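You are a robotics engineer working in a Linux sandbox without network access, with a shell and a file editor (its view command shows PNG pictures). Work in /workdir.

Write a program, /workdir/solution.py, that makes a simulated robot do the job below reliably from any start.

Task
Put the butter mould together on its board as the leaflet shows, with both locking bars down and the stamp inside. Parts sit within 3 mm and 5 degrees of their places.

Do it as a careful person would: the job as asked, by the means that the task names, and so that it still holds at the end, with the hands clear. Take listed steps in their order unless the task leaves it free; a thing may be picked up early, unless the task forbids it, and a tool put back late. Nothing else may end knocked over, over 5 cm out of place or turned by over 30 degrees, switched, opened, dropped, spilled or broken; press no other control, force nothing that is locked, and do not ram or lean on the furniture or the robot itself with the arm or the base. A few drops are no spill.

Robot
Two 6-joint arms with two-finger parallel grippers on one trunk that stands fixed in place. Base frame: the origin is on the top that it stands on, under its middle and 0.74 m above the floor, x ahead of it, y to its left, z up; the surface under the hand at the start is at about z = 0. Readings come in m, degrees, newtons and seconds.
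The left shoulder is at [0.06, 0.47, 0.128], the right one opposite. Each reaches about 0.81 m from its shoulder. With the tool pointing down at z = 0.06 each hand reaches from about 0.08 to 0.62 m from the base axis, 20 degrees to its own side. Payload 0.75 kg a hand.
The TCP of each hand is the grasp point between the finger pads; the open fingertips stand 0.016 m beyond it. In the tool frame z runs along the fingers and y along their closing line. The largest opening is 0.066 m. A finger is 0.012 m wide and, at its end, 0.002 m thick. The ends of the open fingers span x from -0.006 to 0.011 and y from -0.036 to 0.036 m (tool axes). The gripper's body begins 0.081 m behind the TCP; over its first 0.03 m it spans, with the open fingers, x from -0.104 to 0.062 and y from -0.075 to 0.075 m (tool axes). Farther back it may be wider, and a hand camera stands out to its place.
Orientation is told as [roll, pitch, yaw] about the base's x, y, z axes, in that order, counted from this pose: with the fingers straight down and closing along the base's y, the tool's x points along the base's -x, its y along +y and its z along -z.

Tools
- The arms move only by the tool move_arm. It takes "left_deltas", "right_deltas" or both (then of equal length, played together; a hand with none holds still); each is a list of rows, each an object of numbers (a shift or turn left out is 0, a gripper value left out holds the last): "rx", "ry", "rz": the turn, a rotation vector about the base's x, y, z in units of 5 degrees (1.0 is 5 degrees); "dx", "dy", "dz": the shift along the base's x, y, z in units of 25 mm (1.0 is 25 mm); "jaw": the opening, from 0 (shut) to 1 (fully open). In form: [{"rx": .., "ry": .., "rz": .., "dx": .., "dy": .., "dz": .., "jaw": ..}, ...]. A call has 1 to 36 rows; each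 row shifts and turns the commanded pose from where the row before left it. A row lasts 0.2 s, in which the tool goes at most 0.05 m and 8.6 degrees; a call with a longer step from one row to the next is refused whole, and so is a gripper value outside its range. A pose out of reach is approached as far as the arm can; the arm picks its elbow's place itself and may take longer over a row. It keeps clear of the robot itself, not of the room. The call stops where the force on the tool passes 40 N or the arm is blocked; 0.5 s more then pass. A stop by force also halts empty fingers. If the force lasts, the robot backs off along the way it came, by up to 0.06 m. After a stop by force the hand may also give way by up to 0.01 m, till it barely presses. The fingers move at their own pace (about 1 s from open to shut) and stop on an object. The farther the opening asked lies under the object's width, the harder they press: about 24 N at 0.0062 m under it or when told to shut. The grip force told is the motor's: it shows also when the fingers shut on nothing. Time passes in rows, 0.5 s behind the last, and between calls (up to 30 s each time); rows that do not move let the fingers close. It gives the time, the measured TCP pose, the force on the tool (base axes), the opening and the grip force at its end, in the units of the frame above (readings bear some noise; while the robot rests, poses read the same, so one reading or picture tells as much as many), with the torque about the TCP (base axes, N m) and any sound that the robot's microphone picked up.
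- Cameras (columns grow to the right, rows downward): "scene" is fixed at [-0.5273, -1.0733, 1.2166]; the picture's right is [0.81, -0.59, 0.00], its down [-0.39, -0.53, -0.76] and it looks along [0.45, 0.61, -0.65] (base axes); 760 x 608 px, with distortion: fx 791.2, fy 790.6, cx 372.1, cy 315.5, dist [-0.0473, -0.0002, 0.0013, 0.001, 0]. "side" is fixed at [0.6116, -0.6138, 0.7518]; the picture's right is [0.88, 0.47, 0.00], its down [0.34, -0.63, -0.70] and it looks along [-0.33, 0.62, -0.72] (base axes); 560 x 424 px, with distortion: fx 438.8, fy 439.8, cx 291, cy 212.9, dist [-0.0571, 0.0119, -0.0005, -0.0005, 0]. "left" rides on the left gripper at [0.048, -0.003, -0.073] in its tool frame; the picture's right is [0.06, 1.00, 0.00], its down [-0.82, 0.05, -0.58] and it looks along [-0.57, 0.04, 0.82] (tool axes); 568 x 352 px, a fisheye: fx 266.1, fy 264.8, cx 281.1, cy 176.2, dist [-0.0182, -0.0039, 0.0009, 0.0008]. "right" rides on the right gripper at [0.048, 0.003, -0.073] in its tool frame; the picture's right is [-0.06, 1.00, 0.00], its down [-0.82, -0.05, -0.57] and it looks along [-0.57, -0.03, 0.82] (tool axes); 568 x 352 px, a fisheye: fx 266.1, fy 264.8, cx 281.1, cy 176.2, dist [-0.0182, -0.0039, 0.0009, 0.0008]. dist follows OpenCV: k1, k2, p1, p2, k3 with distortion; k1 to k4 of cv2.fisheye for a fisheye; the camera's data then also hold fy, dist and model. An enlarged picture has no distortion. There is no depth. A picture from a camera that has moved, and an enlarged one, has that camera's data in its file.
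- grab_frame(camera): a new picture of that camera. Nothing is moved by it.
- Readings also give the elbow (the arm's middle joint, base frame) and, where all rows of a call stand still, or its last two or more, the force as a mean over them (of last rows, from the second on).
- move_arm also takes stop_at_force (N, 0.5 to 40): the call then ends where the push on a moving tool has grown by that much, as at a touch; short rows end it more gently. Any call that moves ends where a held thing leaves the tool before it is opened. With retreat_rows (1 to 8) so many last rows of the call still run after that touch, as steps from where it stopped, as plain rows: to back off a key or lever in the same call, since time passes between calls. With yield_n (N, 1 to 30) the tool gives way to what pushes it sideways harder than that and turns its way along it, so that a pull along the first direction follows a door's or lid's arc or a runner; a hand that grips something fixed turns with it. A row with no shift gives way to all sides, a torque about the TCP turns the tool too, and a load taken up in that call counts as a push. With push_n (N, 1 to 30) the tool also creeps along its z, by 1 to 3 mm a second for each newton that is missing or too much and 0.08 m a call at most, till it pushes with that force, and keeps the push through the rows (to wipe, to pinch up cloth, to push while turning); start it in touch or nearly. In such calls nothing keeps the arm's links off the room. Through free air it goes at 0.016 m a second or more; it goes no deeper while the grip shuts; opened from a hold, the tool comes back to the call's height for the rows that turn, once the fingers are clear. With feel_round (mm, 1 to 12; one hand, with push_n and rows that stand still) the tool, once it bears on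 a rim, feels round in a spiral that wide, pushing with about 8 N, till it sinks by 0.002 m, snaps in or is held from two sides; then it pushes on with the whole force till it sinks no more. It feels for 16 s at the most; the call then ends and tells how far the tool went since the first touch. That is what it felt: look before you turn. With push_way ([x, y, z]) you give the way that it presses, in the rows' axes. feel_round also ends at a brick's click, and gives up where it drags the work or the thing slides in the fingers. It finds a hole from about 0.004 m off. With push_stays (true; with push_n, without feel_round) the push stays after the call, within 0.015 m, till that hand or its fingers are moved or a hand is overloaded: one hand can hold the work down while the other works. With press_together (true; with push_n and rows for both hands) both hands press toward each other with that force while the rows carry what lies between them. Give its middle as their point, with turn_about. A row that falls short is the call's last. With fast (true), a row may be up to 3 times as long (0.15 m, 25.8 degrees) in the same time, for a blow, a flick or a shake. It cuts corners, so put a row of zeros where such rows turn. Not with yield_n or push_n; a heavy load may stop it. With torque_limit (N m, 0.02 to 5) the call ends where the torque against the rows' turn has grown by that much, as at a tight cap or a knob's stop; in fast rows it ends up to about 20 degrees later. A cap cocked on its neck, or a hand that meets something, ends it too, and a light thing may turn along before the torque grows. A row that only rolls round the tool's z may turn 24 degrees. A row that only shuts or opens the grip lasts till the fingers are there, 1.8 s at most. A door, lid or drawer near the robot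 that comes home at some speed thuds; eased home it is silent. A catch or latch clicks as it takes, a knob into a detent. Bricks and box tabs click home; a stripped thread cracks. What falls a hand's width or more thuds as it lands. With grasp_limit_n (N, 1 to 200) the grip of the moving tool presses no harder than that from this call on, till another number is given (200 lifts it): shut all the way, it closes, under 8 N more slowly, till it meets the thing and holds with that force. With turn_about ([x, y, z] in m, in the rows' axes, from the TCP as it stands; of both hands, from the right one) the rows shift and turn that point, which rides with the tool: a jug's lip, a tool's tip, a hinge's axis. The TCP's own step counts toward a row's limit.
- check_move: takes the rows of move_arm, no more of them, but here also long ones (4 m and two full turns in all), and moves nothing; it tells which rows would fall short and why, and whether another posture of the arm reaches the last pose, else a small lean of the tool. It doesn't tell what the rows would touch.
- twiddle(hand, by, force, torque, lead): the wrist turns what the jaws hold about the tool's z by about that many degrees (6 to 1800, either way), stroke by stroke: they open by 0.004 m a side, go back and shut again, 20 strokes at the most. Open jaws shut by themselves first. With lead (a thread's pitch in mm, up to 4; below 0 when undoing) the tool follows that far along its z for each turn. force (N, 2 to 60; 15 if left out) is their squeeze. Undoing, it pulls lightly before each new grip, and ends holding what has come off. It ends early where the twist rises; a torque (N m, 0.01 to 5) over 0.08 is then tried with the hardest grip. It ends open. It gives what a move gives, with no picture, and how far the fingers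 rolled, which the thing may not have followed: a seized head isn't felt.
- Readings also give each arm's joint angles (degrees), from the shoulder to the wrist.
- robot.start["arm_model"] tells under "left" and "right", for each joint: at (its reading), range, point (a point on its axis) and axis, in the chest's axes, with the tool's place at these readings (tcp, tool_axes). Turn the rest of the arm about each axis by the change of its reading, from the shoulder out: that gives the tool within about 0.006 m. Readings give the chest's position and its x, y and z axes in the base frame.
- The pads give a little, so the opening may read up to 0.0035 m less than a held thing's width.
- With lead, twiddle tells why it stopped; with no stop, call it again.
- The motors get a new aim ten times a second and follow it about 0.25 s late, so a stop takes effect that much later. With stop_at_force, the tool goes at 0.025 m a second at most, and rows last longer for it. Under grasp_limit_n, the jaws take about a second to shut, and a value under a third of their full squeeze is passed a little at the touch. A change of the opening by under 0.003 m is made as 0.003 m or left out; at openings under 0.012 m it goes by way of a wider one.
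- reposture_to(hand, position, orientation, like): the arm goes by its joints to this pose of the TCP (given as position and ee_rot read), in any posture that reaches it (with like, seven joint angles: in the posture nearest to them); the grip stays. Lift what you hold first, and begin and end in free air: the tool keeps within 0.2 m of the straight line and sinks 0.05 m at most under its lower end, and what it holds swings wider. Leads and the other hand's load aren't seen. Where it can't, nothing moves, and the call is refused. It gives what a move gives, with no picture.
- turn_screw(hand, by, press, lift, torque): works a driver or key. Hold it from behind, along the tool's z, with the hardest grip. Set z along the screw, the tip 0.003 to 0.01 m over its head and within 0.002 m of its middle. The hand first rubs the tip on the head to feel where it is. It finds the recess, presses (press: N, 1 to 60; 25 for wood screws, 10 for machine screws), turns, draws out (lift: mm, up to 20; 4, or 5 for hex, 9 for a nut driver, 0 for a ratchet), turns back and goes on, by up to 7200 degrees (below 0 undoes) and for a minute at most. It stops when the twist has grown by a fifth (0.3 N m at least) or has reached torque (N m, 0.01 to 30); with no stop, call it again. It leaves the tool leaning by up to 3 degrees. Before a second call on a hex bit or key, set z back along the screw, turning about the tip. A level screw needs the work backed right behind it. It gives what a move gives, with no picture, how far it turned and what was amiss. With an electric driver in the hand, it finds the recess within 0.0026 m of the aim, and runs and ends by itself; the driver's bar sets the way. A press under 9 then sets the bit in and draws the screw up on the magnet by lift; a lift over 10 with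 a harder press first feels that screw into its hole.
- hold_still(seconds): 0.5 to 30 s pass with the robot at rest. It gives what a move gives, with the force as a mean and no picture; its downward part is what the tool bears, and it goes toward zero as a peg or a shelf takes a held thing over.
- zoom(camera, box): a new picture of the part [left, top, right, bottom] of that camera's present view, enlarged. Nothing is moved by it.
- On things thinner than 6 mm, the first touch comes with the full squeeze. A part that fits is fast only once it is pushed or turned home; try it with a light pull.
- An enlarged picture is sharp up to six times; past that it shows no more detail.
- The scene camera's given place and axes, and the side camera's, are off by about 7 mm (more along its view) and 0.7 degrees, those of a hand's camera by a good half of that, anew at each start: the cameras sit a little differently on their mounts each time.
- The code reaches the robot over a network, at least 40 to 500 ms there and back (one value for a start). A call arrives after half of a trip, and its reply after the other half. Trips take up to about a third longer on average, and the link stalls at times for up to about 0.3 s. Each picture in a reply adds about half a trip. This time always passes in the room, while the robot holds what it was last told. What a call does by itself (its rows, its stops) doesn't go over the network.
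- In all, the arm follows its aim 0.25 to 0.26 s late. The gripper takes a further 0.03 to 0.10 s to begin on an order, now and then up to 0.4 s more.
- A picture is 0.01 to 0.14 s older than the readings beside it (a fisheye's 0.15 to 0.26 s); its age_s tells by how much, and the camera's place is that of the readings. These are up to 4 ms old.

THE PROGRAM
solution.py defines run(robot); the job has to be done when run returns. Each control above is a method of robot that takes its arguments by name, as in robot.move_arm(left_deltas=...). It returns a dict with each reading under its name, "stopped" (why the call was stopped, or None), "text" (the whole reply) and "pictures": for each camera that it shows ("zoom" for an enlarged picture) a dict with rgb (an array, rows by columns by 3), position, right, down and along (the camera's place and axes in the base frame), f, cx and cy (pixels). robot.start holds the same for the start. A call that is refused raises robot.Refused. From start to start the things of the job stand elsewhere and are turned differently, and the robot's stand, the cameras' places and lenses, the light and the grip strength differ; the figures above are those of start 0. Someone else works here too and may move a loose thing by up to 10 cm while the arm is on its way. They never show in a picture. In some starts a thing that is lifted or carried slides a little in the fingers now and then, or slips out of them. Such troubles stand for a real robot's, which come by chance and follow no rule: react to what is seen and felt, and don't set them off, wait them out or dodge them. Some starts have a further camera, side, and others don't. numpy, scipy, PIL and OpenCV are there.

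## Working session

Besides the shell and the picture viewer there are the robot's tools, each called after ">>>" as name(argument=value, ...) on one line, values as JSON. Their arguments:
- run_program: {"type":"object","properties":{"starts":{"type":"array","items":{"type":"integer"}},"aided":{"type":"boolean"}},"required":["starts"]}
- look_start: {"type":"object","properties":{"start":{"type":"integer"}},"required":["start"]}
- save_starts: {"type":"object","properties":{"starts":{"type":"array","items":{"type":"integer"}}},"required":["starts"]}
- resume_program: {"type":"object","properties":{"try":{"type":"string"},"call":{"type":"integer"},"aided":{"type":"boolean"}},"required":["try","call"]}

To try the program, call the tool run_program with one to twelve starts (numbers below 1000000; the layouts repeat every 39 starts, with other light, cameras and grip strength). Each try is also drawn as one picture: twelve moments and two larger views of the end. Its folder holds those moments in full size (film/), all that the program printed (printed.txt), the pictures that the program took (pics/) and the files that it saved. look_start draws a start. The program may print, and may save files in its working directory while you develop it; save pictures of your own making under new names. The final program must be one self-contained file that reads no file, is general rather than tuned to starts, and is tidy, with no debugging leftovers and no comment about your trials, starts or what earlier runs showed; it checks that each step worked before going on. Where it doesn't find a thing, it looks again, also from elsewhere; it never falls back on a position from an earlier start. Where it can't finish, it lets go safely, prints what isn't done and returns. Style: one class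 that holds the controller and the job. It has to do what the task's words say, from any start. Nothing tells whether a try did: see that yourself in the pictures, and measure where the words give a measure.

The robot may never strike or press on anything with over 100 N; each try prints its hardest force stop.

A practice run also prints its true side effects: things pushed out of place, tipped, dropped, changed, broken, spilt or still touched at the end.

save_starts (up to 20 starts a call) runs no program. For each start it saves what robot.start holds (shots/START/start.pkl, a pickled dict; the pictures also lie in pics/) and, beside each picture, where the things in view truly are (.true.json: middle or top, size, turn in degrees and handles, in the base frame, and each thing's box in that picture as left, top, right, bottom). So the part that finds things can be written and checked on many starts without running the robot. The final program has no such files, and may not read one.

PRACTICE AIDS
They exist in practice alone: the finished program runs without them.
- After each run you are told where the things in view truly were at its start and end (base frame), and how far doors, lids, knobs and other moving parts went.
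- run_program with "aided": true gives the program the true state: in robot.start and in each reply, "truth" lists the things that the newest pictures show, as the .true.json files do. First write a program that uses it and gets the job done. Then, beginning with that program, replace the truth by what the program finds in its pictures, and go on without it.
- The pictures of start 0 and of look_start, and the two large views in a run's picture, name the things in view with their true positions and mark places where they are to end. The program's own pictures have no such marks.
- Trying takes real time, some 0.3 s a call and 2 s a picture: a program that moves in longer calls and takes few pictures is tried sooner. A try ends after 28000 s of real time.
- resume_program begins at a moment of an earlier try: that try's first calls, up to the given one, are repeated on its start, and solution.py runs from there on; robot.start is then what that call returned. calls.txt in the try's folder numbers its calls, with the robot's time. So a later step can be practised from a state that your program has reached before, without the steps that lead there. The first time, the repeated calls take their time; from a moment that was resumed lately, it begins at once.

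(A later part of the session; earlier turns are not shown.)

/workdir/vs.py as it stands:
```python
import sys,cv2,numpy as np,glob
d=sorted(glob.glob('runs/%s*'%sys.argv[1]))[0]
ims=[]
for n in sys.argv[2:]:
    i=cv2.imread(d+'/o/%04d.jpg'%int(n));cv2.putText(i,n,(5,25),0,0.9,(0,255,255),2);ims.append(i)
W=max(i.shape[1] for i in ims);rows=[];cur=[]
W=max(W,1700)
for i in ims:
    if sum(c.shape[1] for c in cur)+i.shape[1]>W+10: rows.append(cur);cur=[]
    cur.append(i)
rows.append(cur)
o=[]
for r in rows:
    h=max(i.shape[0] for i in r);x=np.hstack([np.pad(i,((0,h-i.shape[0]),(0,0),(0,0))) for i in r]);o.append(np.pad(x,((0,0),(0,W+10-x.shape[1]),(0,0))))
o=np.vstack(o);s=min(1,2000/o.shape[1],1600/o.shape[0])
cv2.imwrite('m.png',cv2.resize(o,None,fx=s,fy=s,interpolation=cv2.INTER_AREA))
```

```bash
cd /workdir && sed -n '/ 283  567/,/WORK bar False/p' runs/021_start46/out.txt | cut -c1-150 | sed 's/step bar//' | tail -n +5
```

```text
 299  606   look r 2 d [ -6.28  -2.26  -1.93 |  0.39   0.03   0.12] grip [ -0.14  -0.05  -0.23 |  0.04   0.25   0.02] bo0.92 en0.58 si0.21 si0.22 en1.
 305  619   look r 4 d [  0.23   1.35   2.41 | -0.33  -0.00  -0.18] grip [  0.23   0.27   0.65 |  0.36  -0.26   0.04] bo0.76 en0.86 si0.22 si0.20 en0.
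 305  619     to 17 [  3.28  -0.24  30.23 |  0.67   6.31   1.25] load 0.0 
 306  621     to 17 [  2.38  -3.23  29.44 | -0.38   6.24   0.40] load 0.0 
 307  623     to 17 [  2.46  -0.03  20.28 | -0.08   6.14   0.37] load -0.1 
 308  624     to 17 [  1.14   0.56  17.28 | -0.18   6.24   0.38] load -0.3 
 308  624     to 15 [  1.14   0.56  17.28 | -0.18   6.24   0.38] load -0.3 
 309  626     to 15 [  1.14   0.67  17.28 | -0.17   6.24   0.28] load -0.3 
 310  628     to 15 [  0.34   0.62  15.99 | -0.07   6.24   0.27] load 1.8 
 311  629     to 15 [  0.24   0.53  15.99 | -0.07   6.24   0.27] load 1.0 
 312  631     to 15 [ -0.01   0.05  15.77 | -0.27   6.34   0.28] load 4.0 
 313  633   look r 1 d [  0.11  -0.22   0.19 | -0.05  -0.08  -0.02] grip [ -0.27  -0.23  -0.51 | -0.38   0.54   0.18] bo1.00 en0.97 si0.10 si0.07 ba*0
 314  635     to 15 [ -0.69  -0.13  15.53 |  0.01   5.90   0.16] load 3.5 stuck 1
 315  638     to 15 [ -0.80  -0.25  14.32 | -0.08   5.91  -0.04] load 4.2 stuck 2
 316  639     to 15 [ -0.64   0.64  14.24 |  0.12   5.80  -0.15] load 0.0 stuck 3
 317  641     to 15 [ -0.64   0.74  14.34 |  0.12   5.80  -0.15] load -0.7 
 318  643     to 15 [ -0.34   0.64  14.34 |  0.12   5.81  -0.15] load -0.8 
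 319  644     to 15 [  0.24  -0.01  14.33 |  0.02   5.81  -0.14] load -0.3 
 319  644     to 12 [  0.24  -0.01  14.33 |  0.02   5.81  -0.14] load -0.3 
 320  646     to 12 [  0.19  -0.25  13.93 | -0.07   5.91  -0.14] load 4.5 
 321  648   look r 1 d [  0.02   0.01  -0.19 |  0.00  -0.02   0.00] grip [ -0.52   0.03   0.05 | -0.00   1.75   0.20] bo1.00 en0.93 si0.15 si0.26 ba*0
 322  650     to 12 [  0.48  -0.26  13.62 | -0.08   4.18   0.26] load 5.5 stuck 1
 323  652     to 12 [  0.53  -0.16  13.62 | -0.08   4.08   0.26] load 6.3 stuck 2
 324  654     to 12 [  0.43  -0.16  13.62 | -0.08   4.08   0.26] load 3.8 stuck 3
 325  656     to 12 [ -0.51   0.03  13.42 | -0.09   3.97   0.46] load 1.6 stuck 4
 326  658     to 12 [ -3.66   0.29  13.23 | -0.32   5.41  -0.11] load 3.4 
 327  660   look r 1 d [  0.16   0.06   0.28 |  0.06  -0.14  -0.00] grip [ -0.21   0.01  -0.08 | -0.01   0.33  -0.15] bo0.99 en1.00 si0.52 si0.12 ba*0
 328  663     to 12 [ -0.11   0.29  11.53 | -0.37   5.44  -0.20] load 3.4 stuck 1
 329  665     to 12 [ -0.01   0.51  11.34 | -0.30   5.42   0.29] load 2.3 stuck 2
 330  667     to 12 [ -0.11   0.52  11.24 | -0.30   5.42   0.19] load 3.2 
 331  669   look r 1 d [  0.03   0.05   0.00 | -0.03  -0.04   0.01] grip [ -1.09  -0.01  -0.81 |  0.03   3.36   0.04] bo1.00 en1.00 si0.15 si0.36 ba*0
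 332  673     to 12 [ -0.23  -0.09  10.24 | -0.26   2.40  -0.18] load 2.8 stuck 1
 332  673     to 9.500 [ -0.23  -0.09  10.24 | -0.26   2.40  -0.18] load 2.8 
 333  676     to 9.500 [ -3.51  -0.44   9.88 | -0.30   3.84  -0.66] load 3.7 
 334  678   look r 1 d [  0.11  -0.10   0.06 | -0.03  -0.07  -0.01] grip [ -0.75   0.03   0.04 |  0.01   2.79   0.16] bo1.00 en1.00 si0.53 si0.15 ba*0
 335  681     to 9.500 [ -0.01  -0.26   9.94 | -0.37   1.73  -0.28] load 5.4 stuck 1
 336  683     to 9.500 [  0.44  -0.16  10.04 | -0.37   1.83  -0.28] load 4.1 stuck 2
 337  685     to 9.500 [  1.54   0.41   9.86 | -0.17   1.83  -0.31] load 0.3 stuck 3
 337  685     to 7.500 [  1.54   0.41   9.86 | -0.17   1.83  -0.31] load 0.3 
 338  687     to 7.500 [  1.32  -0.04   9.96 | -0.10   3.87  -0.39] load 6.7 
 339  691   look r 1 d [  0.03  -0.02  -0.04 | -0.01  -0.01  -0.00] grip [  9.16   0.01  -0.19 | -0.04   1.59   0.04] bo0.90 en0.93 si0.41 si0.24 ba*0
 340  695     to 7.500 [ -5.86  -0.67  10.19 | -0.15   2.50  -0.32] load 1.1 stuck 1
 341  698     to 7.500 [ -4.58  -0.76  10.38 | -0.48   4.35  -0.12] load 6.8 
 342  700   look r 1 d [  0.04  -0.22  -1.06 | -0.22   0.13  -0.02] grip [-10.62   0.02   0.48 |  0.08   4.64  -0.13] bo0.91 en1.00 si0.95 si0.30 ba*0
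 343  704     to 7.500 [  6.72  -0.93   9.01 | -0.33  -0.03  -0.74] load 6.6 stuck 1
 344  706     to 7.500 [  6.71  -1.08   8.96 | -0.63  -0.24  -0.27] load 7.9 stuck 2
 345  708     to 7.500 [  4.08  -0.80   9.28 | -0.06  -0.49   0.18] load 9.7 stuck 3
 346  709     to 7.500 [ -2.84  -0.58   9.23 | -0.45  -0.49  -0.02] load 5.8 stuck 4
 347  711   look r 1 d [  0.14   0.01   0.02 | -0.11   0.04  -0.01] grip [  0.34  -0.00   0.15 |  0.01  -0.29  -0.46] bo0.93 en0.96 si0.14 si0.45 ba*0
 348  714     to 7.500 [ -6.00  -0.69   9.20 | -0.54  -0.14  -1.08] load 4.2 stuck 5
 349  716     to 7.500 [ -3.97   0.56   9.24 | -0.24   0.05  -0.75] load 4.5 stuck 6
 350  717     to 7.500 [ -0.27   0.40   9.57 | -0.04   0.16  -0.59] load 3.0 stuck 7
 351  720     to 7.500 [  0.11   0.29   9.33 | -0.53   0.17  -0.37] load 4.8 stuck 8
 352  721   look r 1 d [ -0.23  -0.09   0.19 | -0.11   0.03   0.03] grip [  0.02  -0.04  -0.15 |  0.03   0.03  -0.26] bo0.93 en0.88 si0.41 si0.33 ba*0
 353  723     to 7.500 [  3.35   0.39   9.58 | -0.45   0.20  -0.31] load 4.7 stuck 9
 354  725     to 7.500 [  3.65   0.30   9.58 | -0.35   0.19   0.07] load 6.6 stuck 10
 355  727     to 7.500 [  2.30  -0.62   9.31 |  0.22   0.06   0.32] load 7.8 stuck 11
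 355  727 WORK bar False calls 50
```

```bash
cd /workdir && python3 vs.py 021_start46 299 305; grep -h "look" runs/021_start46/out.txt | awk '$1>255 && $1<400' | cut -c1-12,13-22,22-64,116-200 | head -8;  grep -h "look" runs/021_start46/out.txt | awk '$1>355 && $1<390' | cut -c1-200
```

```text
 256  518   look l 1 d [ -0.24  -0.40   0.37 | -0.26   0.07  -0.1] bo0.95 en0.75 si0.31 si0.97 en*0.86
 259  523   look l 1 d [  0.02  -0.16   0.09 | -0.06  -0.01  -0.5] bo0.95 en0.62 si0.12 si0.11 en*0.98
 263  530   look l 1 d [ -0.02  -0.04   0.06 | -0.12  -0.01   0.7] bo0.92 en0.60 si0.21 si0.10 en*0.93
 268  539   look l 1 d [  0.00   0.00   0.00 |  0.00   0.00   0.0] bo0.45 en0.62 si0.21 si0.07 en*0.98
 273  548   look l 1 d [ -0.44  -0.38   0.12 | -0.01   0.10  -0.2] bo0.75 en0.47 si0.00 si0.11 en*0.96
 278  556   look l 2 d [  0.07   0.05  -0.98 |  0.23   0.03   0.3] bo0.75 en0.67 si0.23 si0.08 en*1.00 st0.17
 283  566   look l 2 d [ -0.26  -0.72   0.91 | -0.06   0.05  -0.
 288  579   look r 1 d [ -1.86  -0.88  -0.52 |  0.20   0.39   0.
 364  746   look r 4 d [  0.69   1.32   0.23 |  0.06   0.08  -0.17] grip [ -0.52  -0.05  -0.89 |  0.19  -0.58  -0.14] bo0.78 en0.96 si0.60 si0.77 en0.89 ba*0.66
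 383  777   look r 2 d [ -0.24   0.02   0.15 |  0.19   0.01   0.01] grip [ -0.82   0.05   1.07 | -0.18  -0.07   0.41] bo1.00 en0.84 si0.94 si0.98 ba*0.96 en1.00
 388  786   look r 2 d [ -0.13  -0.17   0.93 |  0.25   0.17  -0.03]  bo0.99 ba0.97 en0.91 si0.92 si0.98 en0.87
```

View /workdir/m.png

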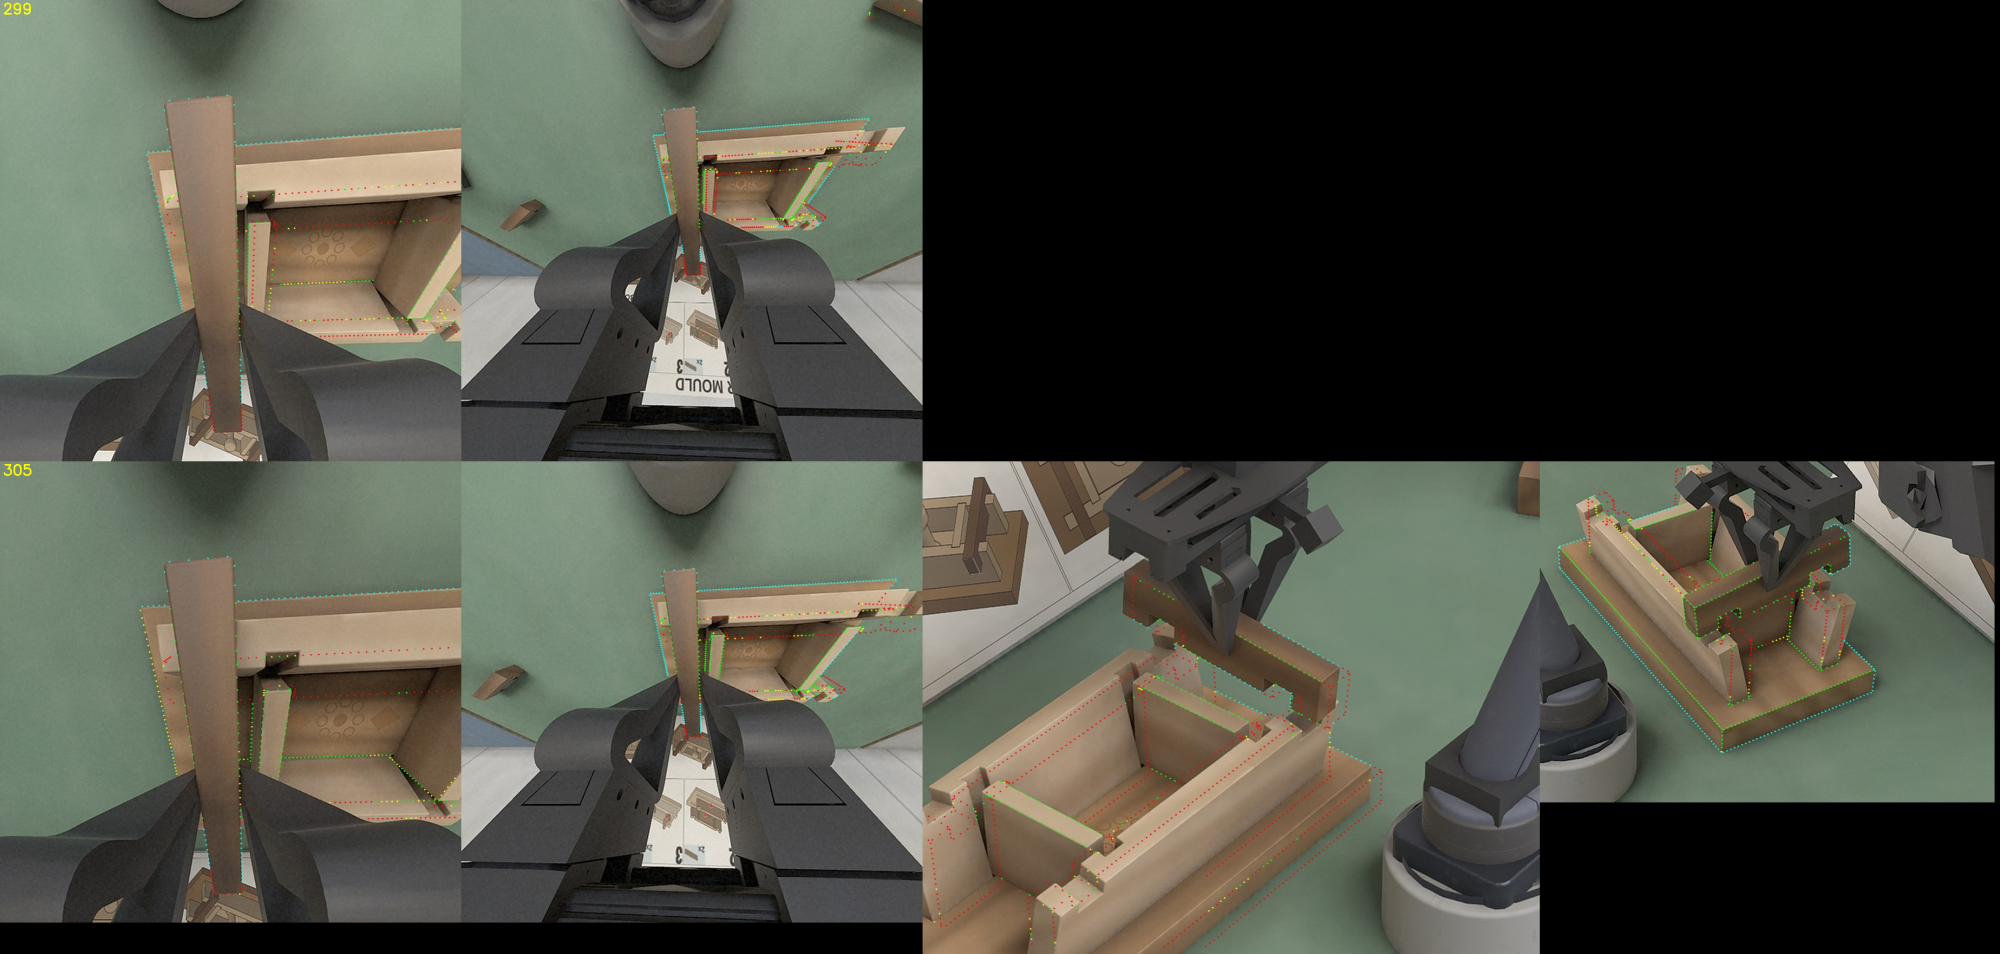

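```bash
cd /workdir && sed -n '/ 207  428/,/WORK end/p' runs/021_start46/out.txt | cut -c1-170 | sed 's/step end//;s/   */  /g' | tail -n +6
```

```text
 229  480  look l 2 d [ -6.86  3.45  -1.70 |  2.14  0.59  0.05] grip [  0.09  0.07  0.51 | -0.03  0.09  0.09] bo0.96 en0.91 si0.26 si0.95 st0.86 en*0.89 ba0.98
 236  490  look l 4 d [ -1.50  0.12  -0.39 |  0.18  -0.62  -0.11] grip [  0.12  0.21  0.16 |  0.15  -0.17  -0.08] bo0.97 en0.89 si0.22 si0.98 en*0.95 st0.94
 236  490  to 58.500 [  0.48  0.08  71.58 |  0.62  7.77  -0.69] load 0.0 
 237  492  to 58.500 [ -0.02  -0.87  64.02 | -0.05  7.40  -0.06] load 0.0 
 238  493  to 58.500 [ -1.49  -0.18  62.13 |  0.02  7.43  -0.42] load 0.2 
 239  494  to 58.500 [ -1.78  0.06  60.27 |  0.21  7.34  -0.31] load 0.0 
 240  495  to 58.500 [ -2.15  -0.01  58.70 |  0.21  7.25  -0.29] load 0.2 
 240  495  to 53.500 [ -2.15  -0.01  58.70 |  0.21  7.25  -0.29] load 0.2 
 241  496  to 53.500 [ -2.06  0.03  57.40 |  0.17  7.25  0.02] load 0.8 
 242  497  to 53.500 [ -2.10  -0.69  55.00 |  0.03  7.25  0.26] load 0.5 
 243  499  to 53.500 [ -1.88  -1.30  52.53 |  0.03  7.17  0.30] load 0.5 
 243  499  to 50 [ -1.88  -1.30  52.53 |  0.03  7.17  0.30] load 0.5 
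 244  500  to 50 [  0.00  0.27  50.23 | -0.00  7.17  0.32] load 0.6 
 245  502  to 50 [  0.82  0.17  50.22 | -0.11  7.17  0.33] load -0.6 
 245  502  to 45 [  0.82  0.17  50.22 | -0.11  7.17  0.33] load -0.6 
 246  503  to 45 [  0.95  0.15  47.65 |  0.07  7.18  0.45] load 0.1 
 247  505  to 45 [  1.26  -0.32  46.22 | -0.11  7.29  0.19] load 0.3 
 248  506  to 45 [  1.34  -0.04  45.23 | -0.11  7.30  0.20] load 0.6 
 248  506  to 36 [  1.34  -0.04  45.23 | -0.11  7.30  0.20] load 0.6 
 249  508  to 36 [  1.44  -0.40  40.34 | -0.12  4.68  -0.28] load -0.8 
 250  509  to 36 [  1.29  0.44  37.23 | -0.11  2.43  -0.39] load -0.9 
 251  510  to 36 [  0.43  -0.50  36.50 | -0.03  0.47  -0.03] load -0.7 
 251  510  to 0 [  0.43  -0.50  36.50 | -0.03  0.47  -0.03] load -0.7 
 252  512  to 0 [ -0.26  0.45  31.96 | -0.01  0.31  -0.18] load 0.7 
 253  513  to 0 [ -0.72  0.39  25.97 | -0.23  0.24  0.00] load 0.3 
 254  515  to 0 [ -0.32  0.20  20.52 |  0.14  0.27  0.28] load 2.2 
 255  517  to 0 [  0.88  0.30  14.46 |  0.23  0.22  0.26] load 3.5 
 256  518  look l 1 d [ -0.24  -0.40  0.37 | -0.26  0.07  -0.02] grip [ -1.60  -0.14  0.46 | -0.22  0.85  0.11] bo0.95 en0.75 si0.31 si0.97 en*0.86
 257  520  to 0 [ -1.04  0.95  14.95 |  0.30  1.01  -0.69] load 2.5 stuck 1
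 258  522  to 0 [  0.15  0.46  9.64 |  0.29  0.65  -0.52] load 5.7 
 259  523  look l 1 d [  0.02  -0.16  0.09 | -0.06  -0.01  -0.00] grip [  1.06  -0.01  -0.67 | -0.05  -0.36  -0.15] bo0.95 en0.62 si0.12 si0.11 en*0.98
 260  525  to 0 [  1.41  1.11  8.90 |  0.29  0.11  -0.20] load 6.6 stuck 1
 261  526  to 0 [  1.45  1.11  8.83 |  0.39  0.01  -0.10] load 1.6 stuck 2
 262  529  to 0 [  1.80  1.36  6.38 |  0.61  -0.06  -0.36] load 14.4 
 263  530  look l 1 d [ -0.02  -0.04  0.06 | -0.12  -0.01  0.00] grip [  0.04  0.01  0.17 | -0.02  0.03  -0.07] bo0.92 en0.60 si0.21 si0.10 en*0.93
 264  532  to 0 [  1.74  1.13  6.37 |  0.63  -0.31  0.05] load 11.3 stuck 1
 265  534  to 0 [  1.75  1.06  5.96 |  0.53  -0.31  -0.05] load 8.7 stuck 2
 266  535  to 0 [  1.68  1.01  5.83 |  0.14  -0.41  -0.16] load 8.1 stuck 3
 267  537  to 0 [  1.69  1.00  5.83 | -0.05  -0.51  -0.17] load 11.0 stuck 4
 268  539  look l 1 d [  0.00  0.00  0.00 |  0.00  0.00  0.00] grip [ -0.05  -0.01  -0.07 |  0.02  0.03  -0.00] bo0.45 en0.62 si0.21 si0.07 en*0.98
 269  541  to 0 [  1.65  1.34  5.67 | -0.04  -0.48  -0.10] load 8.8 stuck 5
 270  543  to 0 [ -2.87  0.06  5.66 |  0.23  -0.34  -0.49] load 4.6 stuck 6
 271  545  to 0 [ -3.70  -0.53  5.68 |  0.69  -0.15  0.23] load 3.4 stuck 7
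 272  546  to 0 [ -3.89  -0.61  5.76 |  0.44  0.22  0.63] load 8.4 stuck 8
 273  548  look l 1 d [ -0.44  -0.38  0.12 | -0.01  0.10  -0.01] grip [  0.52  -0.11  -0.00 |  0.13  0.08  -0.62] bo0.75 en0.47 si0.00 si0.11 en*0.96
 274  550  to 0 [ -3.25  -0.61  0.59 | -0.58  0.50  0.18] load -1.1 stuck 9
 275  552  to 0 [ -3.21  -0.75  0.37 | -0.60  0.59  0.38] load 8.3 
 275  552 WORK end True calls 39
```

```bash
cd /workdir && sed -n '/ 104  253/,/PLAN end right lean 8/p' runs/021_start46/out.txt | cut -c1-170 | sed 's/step end//;s/   */  /g' | tail -n +6; echo; for d in runs/019* runs/021*; do echo -n "$d: "; grep -A3 "RELEASE" $d/out.txt | grep look | grep -o "si[0-9.]*" | sort | head -3 | tr '\n' ' '; echo; done
```

```text
 121  293  look r 2 d [ -1.94  -1.84  1.09 | -0.70  -0.29  -0.37] grip [ -0.09  0.02  -1.06 |  0.01  0.06  0.25] bo1.00 ba0.98 si0.96 si0.96 en1.00 en*0.76 st0.92
 127  302  look r 4 d [ -0.16  0.28  -0.29 | -0.00  -0.16  -0.03] grip [  0.12  -0.23  1.25 | -0.19  0.02  -0.10] bo1.00 ba0.99 si0.97 si0.98 en1.00 en*0.93 st1.00
 127  302  to 58.500 [ -2.28  -0.98  68.77 | -0.29  7.05  -0.43] load 0.0 
 128  304  to 58.500 [ -1.99  -0.43  64.07 | -0.28  7.05  -0.54] load 0.0 
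 129  305  to 58.500 [ -1.48  -0.15  61.37 | -0.32  7.04  -0.04] load -0.1 
 130  306  to 58.500 [ -0.90  1.61  57.29 | -0.13  6.93  0.04] load -0.2 
 130  306  to 53.500 [ -0.90  1.61  57.29 | -0.13  6.93  0.04] load -0.2 
 131  307  to 53.500 [ -0.90  1.88  57.30 | -0.03  6.93  0.04] load -1.4 
 132  308  to 53.500 [ -1.31  0.25  57.35 | -0.53  6.94  0.06] load 0.2 
 133  309  to 53.500 [ -1.21  0.78  57.37 | -0.33  6.94  0.05] load -1.4 
 134  310  to 53.500 [ -1.21  0.15  55.28 | -0.23  6.93  0.15] load -0.6 
 135  311  to 53.500 [ -1.43  -1.51  55.54 | -0.63  6.94  0.17] load 4.8 
 136  312  look r 1 d [  0.04  0.06  -0.16 | -0.08  0.00  0.01] grip [ -0.06  0.18  -0.28 |  0.21  0.04  0.01] bo1.00 ba0.97 si0.97 si0.99 en*0.98
 137  314  to 53.500 [ -1.71  0.08  54.83 | -0.04  7.08  0.15] load -0.3 stuck 1
 138  316  to 53.500 [ -2.29  -1.31  54.80 | -0.33  7.19  0.07] load 2.1 
 139  317  to 53.500 [ -1.99  -0.60  53.81 | -0.33  7.18  0.17] load 2.8 
 139  317  to 50 [ -1.99  -0.60  53.81 | -0.33  7.18  0.17] load 2.8 
 140  318  to 50 [ -0.91  -0.43  51.81 | -0.42  7.20  -0.03] load 0.1 
 141  320  to 50 [ -0.11  1.36  49.85 | -0.01  7.20  -0.15] load 0.4 
 142  321  to 50 [  0.56  1.54  48.86 |  0.10  7.10  -0.26] load -1.1 
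 142  321  to 45 [  0.56  1.54  48.86 |  0.10  7.10  -0.26] load -1.1 
 143  322  to 45 [  1.25  1.03  46.57 |  0.20  7.10  -0.26] load -0.3 
 144  324  to 45 [  1.44  0.37  44.39 |  0.40  7.10  -0.27] load 0.4 
 144  324  to 36 [  1.44  0.37  44.39 |  0.40  7.10  -0.27] load 0.4 
 145  325  to 36 [  3.80  -0.50  43.02 | -0.09  4.76  0.22] load 0.6 
 146  327  to 36 [  1.74  -0.44  37.19 |  0.14  2.10  0.19] load -0.6 
 147  328  to 36 [  1.65  -0.49  37.00 |  0.10  0.57  0.18] load -1.2 
 148  330  to 36 [  1.50  -0.57  36.90 | -0.00  0.37  0.28] load -0.3 
 149  332  to 36 [  1.45  -0.47  36.50 | -0.01  0.17  0.17] load 0.1 
 150  333  to 36 [  0.16  -0.26  36.20 | -0.01  0.17  0.07] load 0.8 
 150  333  to 0 [  0.16  -0.26  36.20 | -0.01  0.17  0.07] load 0.8 
 151  335  to 0 [ -0.22  -0.42  31.68 | -0.31  0.17  0.17] load 1.4 
 152  337  to 0 [ -0.42  -0.47  25.89 | -0.31  0.17  0.16] load 0.7 
 153  338  to 0 [ -0.31  -0.21  19.19 | -0.31  0.17  0.06] load 1.9 
 154  340  to 0 [  0.34  -0.00  13.69 | -0.51  -0.02  0.05] load 2.8 
 155  342  to 0 [  1.21  -0.25  9.81 | -0.31  -0.13  0.25] load 5.2 
 156  343  look r 1 d [ -0.30  0.21  0.77 |  0.19  -0.00  0.01] grip [ -0.28  0.02  -0.26 |  0.00  0.22  0.10] bo0.97 ba0.93 si0.50 si0.24 en*1.00
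 157  345  to 0 [ -0.40  0.77  5.37 |  0.18  0.18  0.07] load -1.1 stuck 1
 158  346  to 0 [ -1.57  -0.15  4.45 | -0.02  0.28  0.06] load 0.9 
 159  349  to 0 [ -1.67  -0.20  2.54 | -0.11  0.29  -0.04] load 0.4 
 160  350  to 0 [ -1.46  0.18  0.55 | -0.01  0.28  -0.04] load 1.0 
 161  352  to 0 [ -1.20  0.08  0.36 | -0.01  0.19  -0.24] load 8.2 
 161  352 WORK end True calls 34
 164  356  look r 2 d [  0.06  0.24  -0.64 | -0.11  0.02  0.00] grip [  0.45  -0.02  -0.50 |  0.03  -0.42  0.00] bo0.99 ba0.98 si0.31 si1.00 en*0.99 en1.00
 164  356 RELEASE [ -1.01  -0.48  -0.80 | -0.05  -0.15  -0.65] [ 0.3 -0.2 10.8] board [163.5  76.3]
 169  364  look r 2 d [ -0.24  -0.55  0.43 | -0.03  0.06  0.02]  bo1.00 ba0.99 en1.00 si0.20 si0.99 en1.00
 169  364 PLAN end right lean 8>8 up [-0. -0.  1.] [ 0.  0. 38.] from [ 0.047 -0.123] to [-0.16  -0.004  0.  ] RELAY

runs/019_start14: si0.79 si0.91 si0.92 
runs/019_start25: si0.73 si0.75 si0.83 
runs/019_start41: si0.89 si0.93 si0.93 
runs/019_start44: si0.88 si0.91 si0.92 
runs/019_start46: si0.96 si0.96 si0.97 
runs/019_start73: si0.25 si0.90 si0.91 
runs/021_start100: si0.78 si0.91 si0.93 
runs/021_start101: si0.80 si0.80 si0.85 
runs/021_start102: si0.42 si0.80 si0.87 
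runs/021_start104: si0.08 si0.78 si0.79 
runs/021_start105: si0.17 si0.71 si0.81 
runs/021_start106: si0.86 si0.88 si0.90 
runs/021_start107: si0.56 si0.61 si0.61 
runs/021_start108: si0.00 si0.71 si0.75 
runs/021_start109: si0.42 si0.87 si0.88 
runs/021_start110: si0.69 si0.85 si0.86 
runs/021_start111: si0.74 si0.79 si0.80 
runs/021_start46: si0.12 si0.16 si0.20 
```

```bash
cd /workdir && ls && wc -l src/*.py && cat src/a_head.py src/b_init.py
```

```text
build.py
dbg.py
e1.py
e2.py
e3.py
e4.py
ed.py
fit31.pkl
harness.py
lay.py
lay0.png
lay1.png
lib.py
m.png
m0.png
m1.png
m2.png
meas.py
mont.py
pics
rp.py
runs
shots
solution.py
src
src_013
st.sh
start0
sv.py
t1.py
t10.py
t11.py
t12.py
t13.py
t14.py
t15.py
t2.py
t3.py
t4.py
t5.py
t6.py
t7.py
t8.py
t9.py
vis.py
vs.py
  187 src/a_head.py
   34 src/b_init.py
  255 src/c_vision.py
  254 src/d_motion.py
  106 src/dev.py
   46 src/dev_exp1.py
   66 src/dev_exp2.py
   13 src/dev_exp3.py
   20 src/dev_exp4.py
   23 src/dev_exp5.py
   51 src/dev_exp6.py
   17 src/dev_exp7.py
   69 src/e_look.py
  199 src/f_survey.py
   97 src/g_job.py
  214 src/h_act.py
 1651 total
"""Puts the butter mould together: sides, ends, locking bars and stamp, in the leaflet's order.

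The parts are found and followed by fitting their edges to the pictures. The same fit tells where
each hand truly is, so the arms' readings only have to bridge the short way between two looks.
A pose is a 4 x 4 matrix. A part's origin is the middle of its bottom, x its length, y its thickness.
"""
import itertools
import re
from types import SimpleNamespace

import cv2
import numpy as np
from scipy.spatial.transform import Rotation

MM = 0.001
DEG = np.pi / 180
DOWN = np.diag([-1.0, 1.0, -1.0, 1.0])

# Size (length, thickness, height) and cut-outs (x, y and z ranges) of the parts, in mm.
SHAPES = {
    "board": ((250, 130, 22), [((-105.6, 105.6), (s * 29.4, s * 46.6), (14, 22)) for s in (-1, 1)]),
    "side": ((210, 16, 60), [cut for s in (-1, 1) for cut in (
        ((s * 49.4, s * 62.6), (3, 8), (0, 60)), ((s * 74.4, s * 91.6), (-8, 8), (52, 60)))]),
    "end": ((69, 12, 52), []),
    "bar": ((128, 16, 28), [((s * 29.4, s * 46.6), (-8, 8), (0, 10)) for s in (-1, 1)]),
    "stamp": ((97, 58, 14), []),
}
STAMP_HANDLE = [(13, 14, 20), (9, 20, 62), (16, 62, 84)]  # radius, from and to, in mm
BEVEL, KNOB_BEVEL = 0.8 * MM, 6 * MM
# Places on the board, in the leaflet's order: x, y, z in mm and the turn in degrees.
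PLACES = {
    "side": [(0, -38, 14, 0), (0, 38, 14, 180)],
    "end": [(-56, 0, 22, 90), (56, 0, 22, 90)],
    "bar": [(-83, 0, 56, 90), (83, 0, 56, 90)],
    "stamp": [(0, 0, 22, 0)],
}
# Height of the grip on the part and its width there, in mm.
GRIP_HEIGHT = {"side": 41, "end": 38, "bar": 25, "stamp": 73}
GRIP_WIDTH = {"side": 16, "end": 12, "bar": 16, "stamp": 32}
# The way into a place: height and shift toward the leading end in mm, and tilt in degrees. One end
# enters first with room to spare and is then brought up to its wall, which lines up the other end.
ENTRIES = {
    "side": [(14, -1.8, 2.2), (9.5, -1.8, 2.2), (7, 1.0, 2.2), (4, 1.0, 1.8), (0, 0, 0)],
    "end": [(58.5, -1.4, 7), (53.5, -1.4, 7), (50, 1.3, 7), (45, 1.3, 7), (36, 0, 0), (0, 0, 0)],
    "bar": [(17, 1.0, 6), (15, 1.0, 6), (12, -1.0, 6), (9.5, 0.8, 5), (7.5, 0.8, 5), (4.5, -0.8, 4), (0, 0, 0)],
    "stamp": [(58, -1.2, 7), (53, -1.2, 7), (50.5, 1.0, 7), (45, 1.0, 6), (36, 0, 0), (0, 0, 0)],
}
# Rolls about its length, in degrees, at which a fallen part lies on the table or leans on something.
FALLEN = {"side": 90, "end": 90, "bar": 90, "stamp": 101.5}
LEANING = (25, 50, 70)
# Sideways shifts, in mm, by which a part that rests on a rim feels for the opening.
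SEARCH = (0, 0, 0, 0.9, 0.9, -0.9, -0.9, 1.7, 1.7, -1.7, -1.7)

SETBACKS = 25  # so often the robot looks again and goes on, before it gives up

TABLE_COLOUR = (0.8, 1.0, 0.795)  # red, green and blue under white light
LEAFLET_LEAN = 30 * DEG
LEAFLET_FOOT = (420 * MM, 193 * MM)
# The map of the table on which things are searched for.
CELL = 4 * MM
MAP_X, MAP_Y = np.arange(-0.5, 0.85, CELL), np.arange(-0.7, 0.7, CELL)

FULL_OPENING = 66 * MM
TRAVEL_HEIGHT = 115 * MM
UPPER_ARM, FOREARM, HAND = 0.306, 0.300, 0.200
# How far, either way, a joint's command can move before friction lets the joint follow.
PLAY = np.array([0.18, 0.5, 0.25, 0.1, 0.05, 0.35]) * DEG
STIFFNESS = 1.4 / MM  # N for each m by which the command lies beyond a touch
# Boxes (low and high corner, in mm) round the hand's body, in the tool frame.
HAND_BOXES = [((-30, -75, -111), (30, 75, -78)), ((-125, -25, -150), (-30, 25, -85)), ((30, -25, -105), (72, 25, -60)),
              ((-14, -45, -78), (20, 45, -38)), ((-30, -35, -230), (30, 35, -111))]
FINGER_POINTS = np.array([(x, s * y, z) for x in (-6, 8) for s in (-1, 1) for y, z in ((15, 16), (28, -12))]) * MM
# Outline of a finger: x, the distance outward from its pad, and z, in mm.
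FINGER_OUTLINE = [(10.8, 16.6, -15), (6, 1.1, 16), (6, 0, 16), (-4, 0, 16), (-9.5, 0, -35)]
# Parts of a hand camera's picture to enlarge, as shares of its width and height.
WIDE, NEAR = (0, 0, 1, 1), (0.176, 0, 0.824, 0.5)
# How far, in pixels, the rounds of a fit look for an edge.
WIDE_SPANS = (14, 10, 7, 5, 3, 2)


class Record(SimpleNamespace):
    """Named fields; two records are the same only if they are one object."""
    __eq__, __ne__, __hash__ = object.__eq__, object.__ne__, object.__hash__


def pose(xyz=(0, 0, 0), turn=(0, 0, 0)):
    T = np.eye(4)
    T[:3, :3] = Rotation.from_rotvec(turn).as_matrix()
    T[:3, 3] = xyz
    return T


def upright(x, y, z, yaw):
    return pose((x, y, z), (0, 0, yaw))


def yaw_of(T):
    return np.arctan2(T[1, 0], T[0, 0])


def inv(T):
    out = np.eye(4)
    out[:3, :3] = T[:3, :3].T
    out[:3, 3] = -T[:3, :3].T @ T[:3, 3]
    return out


def carry(T, points):
    return points @ T[:3, :3].T + T[:3, 3]


def gap(A, B):
    """Shift and turn from pose A to pose B, in the axes of A."""
    D = inv(A) @ B
    return np.r_[D[:3, 3], Rotation.from_matrix(D[:3, :3]).as_rotvec()]


def twist(A, B):
    """Shift and turn from pose A to pose B, in the base's axes."""
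    return np.r_[B[:3, 3] - A[:3, 3], Rotation.from_matrix(B[:3, :3] @ A[:3, :3].T).as_rotvec()]


def twisted(T, move):
    out = pose(turn=move[3:]) @ T
    out[:3, 3] = T[:3, 3] + move[:3]
    return out


def raised(T, height):
    return pose((0, 0, height)) @ T


def tilt_of(T, axis=2):
    """How far one of the pose's axes is off the vertical, whichever way it points."""
    return np.arccos(min(abs(T[2, axis]), 1))


def off_down(T):
    """How far the pose's z is from pointing straight down."""
    return np.arccos(np.clip(-T[2, 2], -1, 1))


def withdrawn(T, grip, distance):
    """The tool at a distance from its grip on a part: above an upright part, else backward along the fingers."""
    return raised(T @ grip, distance) if T[2, 2] > 0.99 else T @ grip @ pose((0, 0, -distance))


def spread(shift, turn):
    """Six numbers in m and radians from shifts in mm and turns in degrees."""
    return np.r_[np.broadcast_to(shift, 3) * MM, np.broadcast_to(turn, 3) * DEG]


def unit(v):
    return v / (np.linalg.norm(v, axis=-1, keepdims=True) + 1e-12)


def lattice(*axes):
    return np.stack(np.meshgrid(*axes, indexing="ij"), -1).reshape(-1, len(axes))


def box_points(low, high, step):
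    return lattice(*[np.linspace(a, b, int(np.ceil((b - a) / step)) + 1) for a, b in zip(low, high)])


def without(things, others):
    return [thing for thing in things if thing not in others]


def share_of(mask, region):
    return (mask & region).sum() / max(region.sum(), 1)


def sample(image, uv, outside=0.0):
    """The picture's values at the pixels uv, of any shape."""
    flat = uv.reshape(-1, 2).astype(np.float32)
    padded = np.resize(flat, (len(flat) // 1024 + 1, 1024, 2))
    values = cv2.remap(image, padded, None, cv2.INTER_LINEAR, borderValue=outside)
    return values.reshape((-1,) + image.shape[2:])[:len(flat)].reshape(uv.shape[:-1] + image.shape[2:])


def camera_pose(picture):
    u, _, vt = np.linalg.svd(np.array([picture["right"], picture["down"], picture["along"]]).T)
    T = pose(picture["position"])
    T[:3, :3] = u @ vt
    return T


MAST = pose((0.012, 0, 0.05), (0, -16 * DEG, 0))  # the robot's own pole, along z


class MouldBuilder:
    def __init__(self, robot):
        self.robot = robot
        self.models = {kind: self.build_model(kind) for kind in SHAPES}
        self.hand_points = np.vstack([box_points(low, high, 30) for low, high in HAND_BOXES]) * MM
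        self.board = Record(kind="board", T=np.eye(4), seat=None)
        self.lost = [self.board] + [Record(kind=kind, T=None, seat=None) for kind in PLACES for _ in PLACES[kind]]
        self.parts, self.leaflet, self.wall = [], None, None
        self.table = np.ones((len(MAP_X), len(MAP_Y)), np.float32)
        self.random = np.random.default_rng(0)
        self.fixed = [self.new_eye(name) for name in ("scene", "side") if name in robot.start["pictures"]]
        self.arms = [self.new_arm(name) for name in ("left", "right")]
        self.take_readings(robot.start)

    def new_eye(self, name):
        """A camera, with the gains that take out its colour cast."""
        first = self.robot.start["pictures"][name]
        rgb = cv2.GaussianBlur(first["rgb"].astype(np.float32), (0, 0), 1.5)
        r, g, b = cv2.split(rgb)
        table = (g > 50) & (g > 1.03 * r) & (2 * g > 1.15 * (r + b))
        gains = TABLE_COLOUR / np.median(rgb[table] / g[table, None], axis=0) if table.sum() > 500 else np.ones(3)
        return Record(name=name, T=camera_pose(first), first=first, gains=gains, doubt=spread(8, 0.8))

    def new_arm(self, name):
        start = self.robot.start
        read = self.read_pose(start, name)
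        shoulder = np.add(start["chest position"], start["arm_model"][name]["point"][1])
        eye = self.new_eye(name)
        return Record(name=name, shoulder=shoulder, read=read, eye=eye, mount=inv(read) @ eye.T, bias=np.zeros(12),
                      slack=np.zeros(6), last_look=None, mishaps=[], held=None, grip=None, hold=None, taken_from=None)
```

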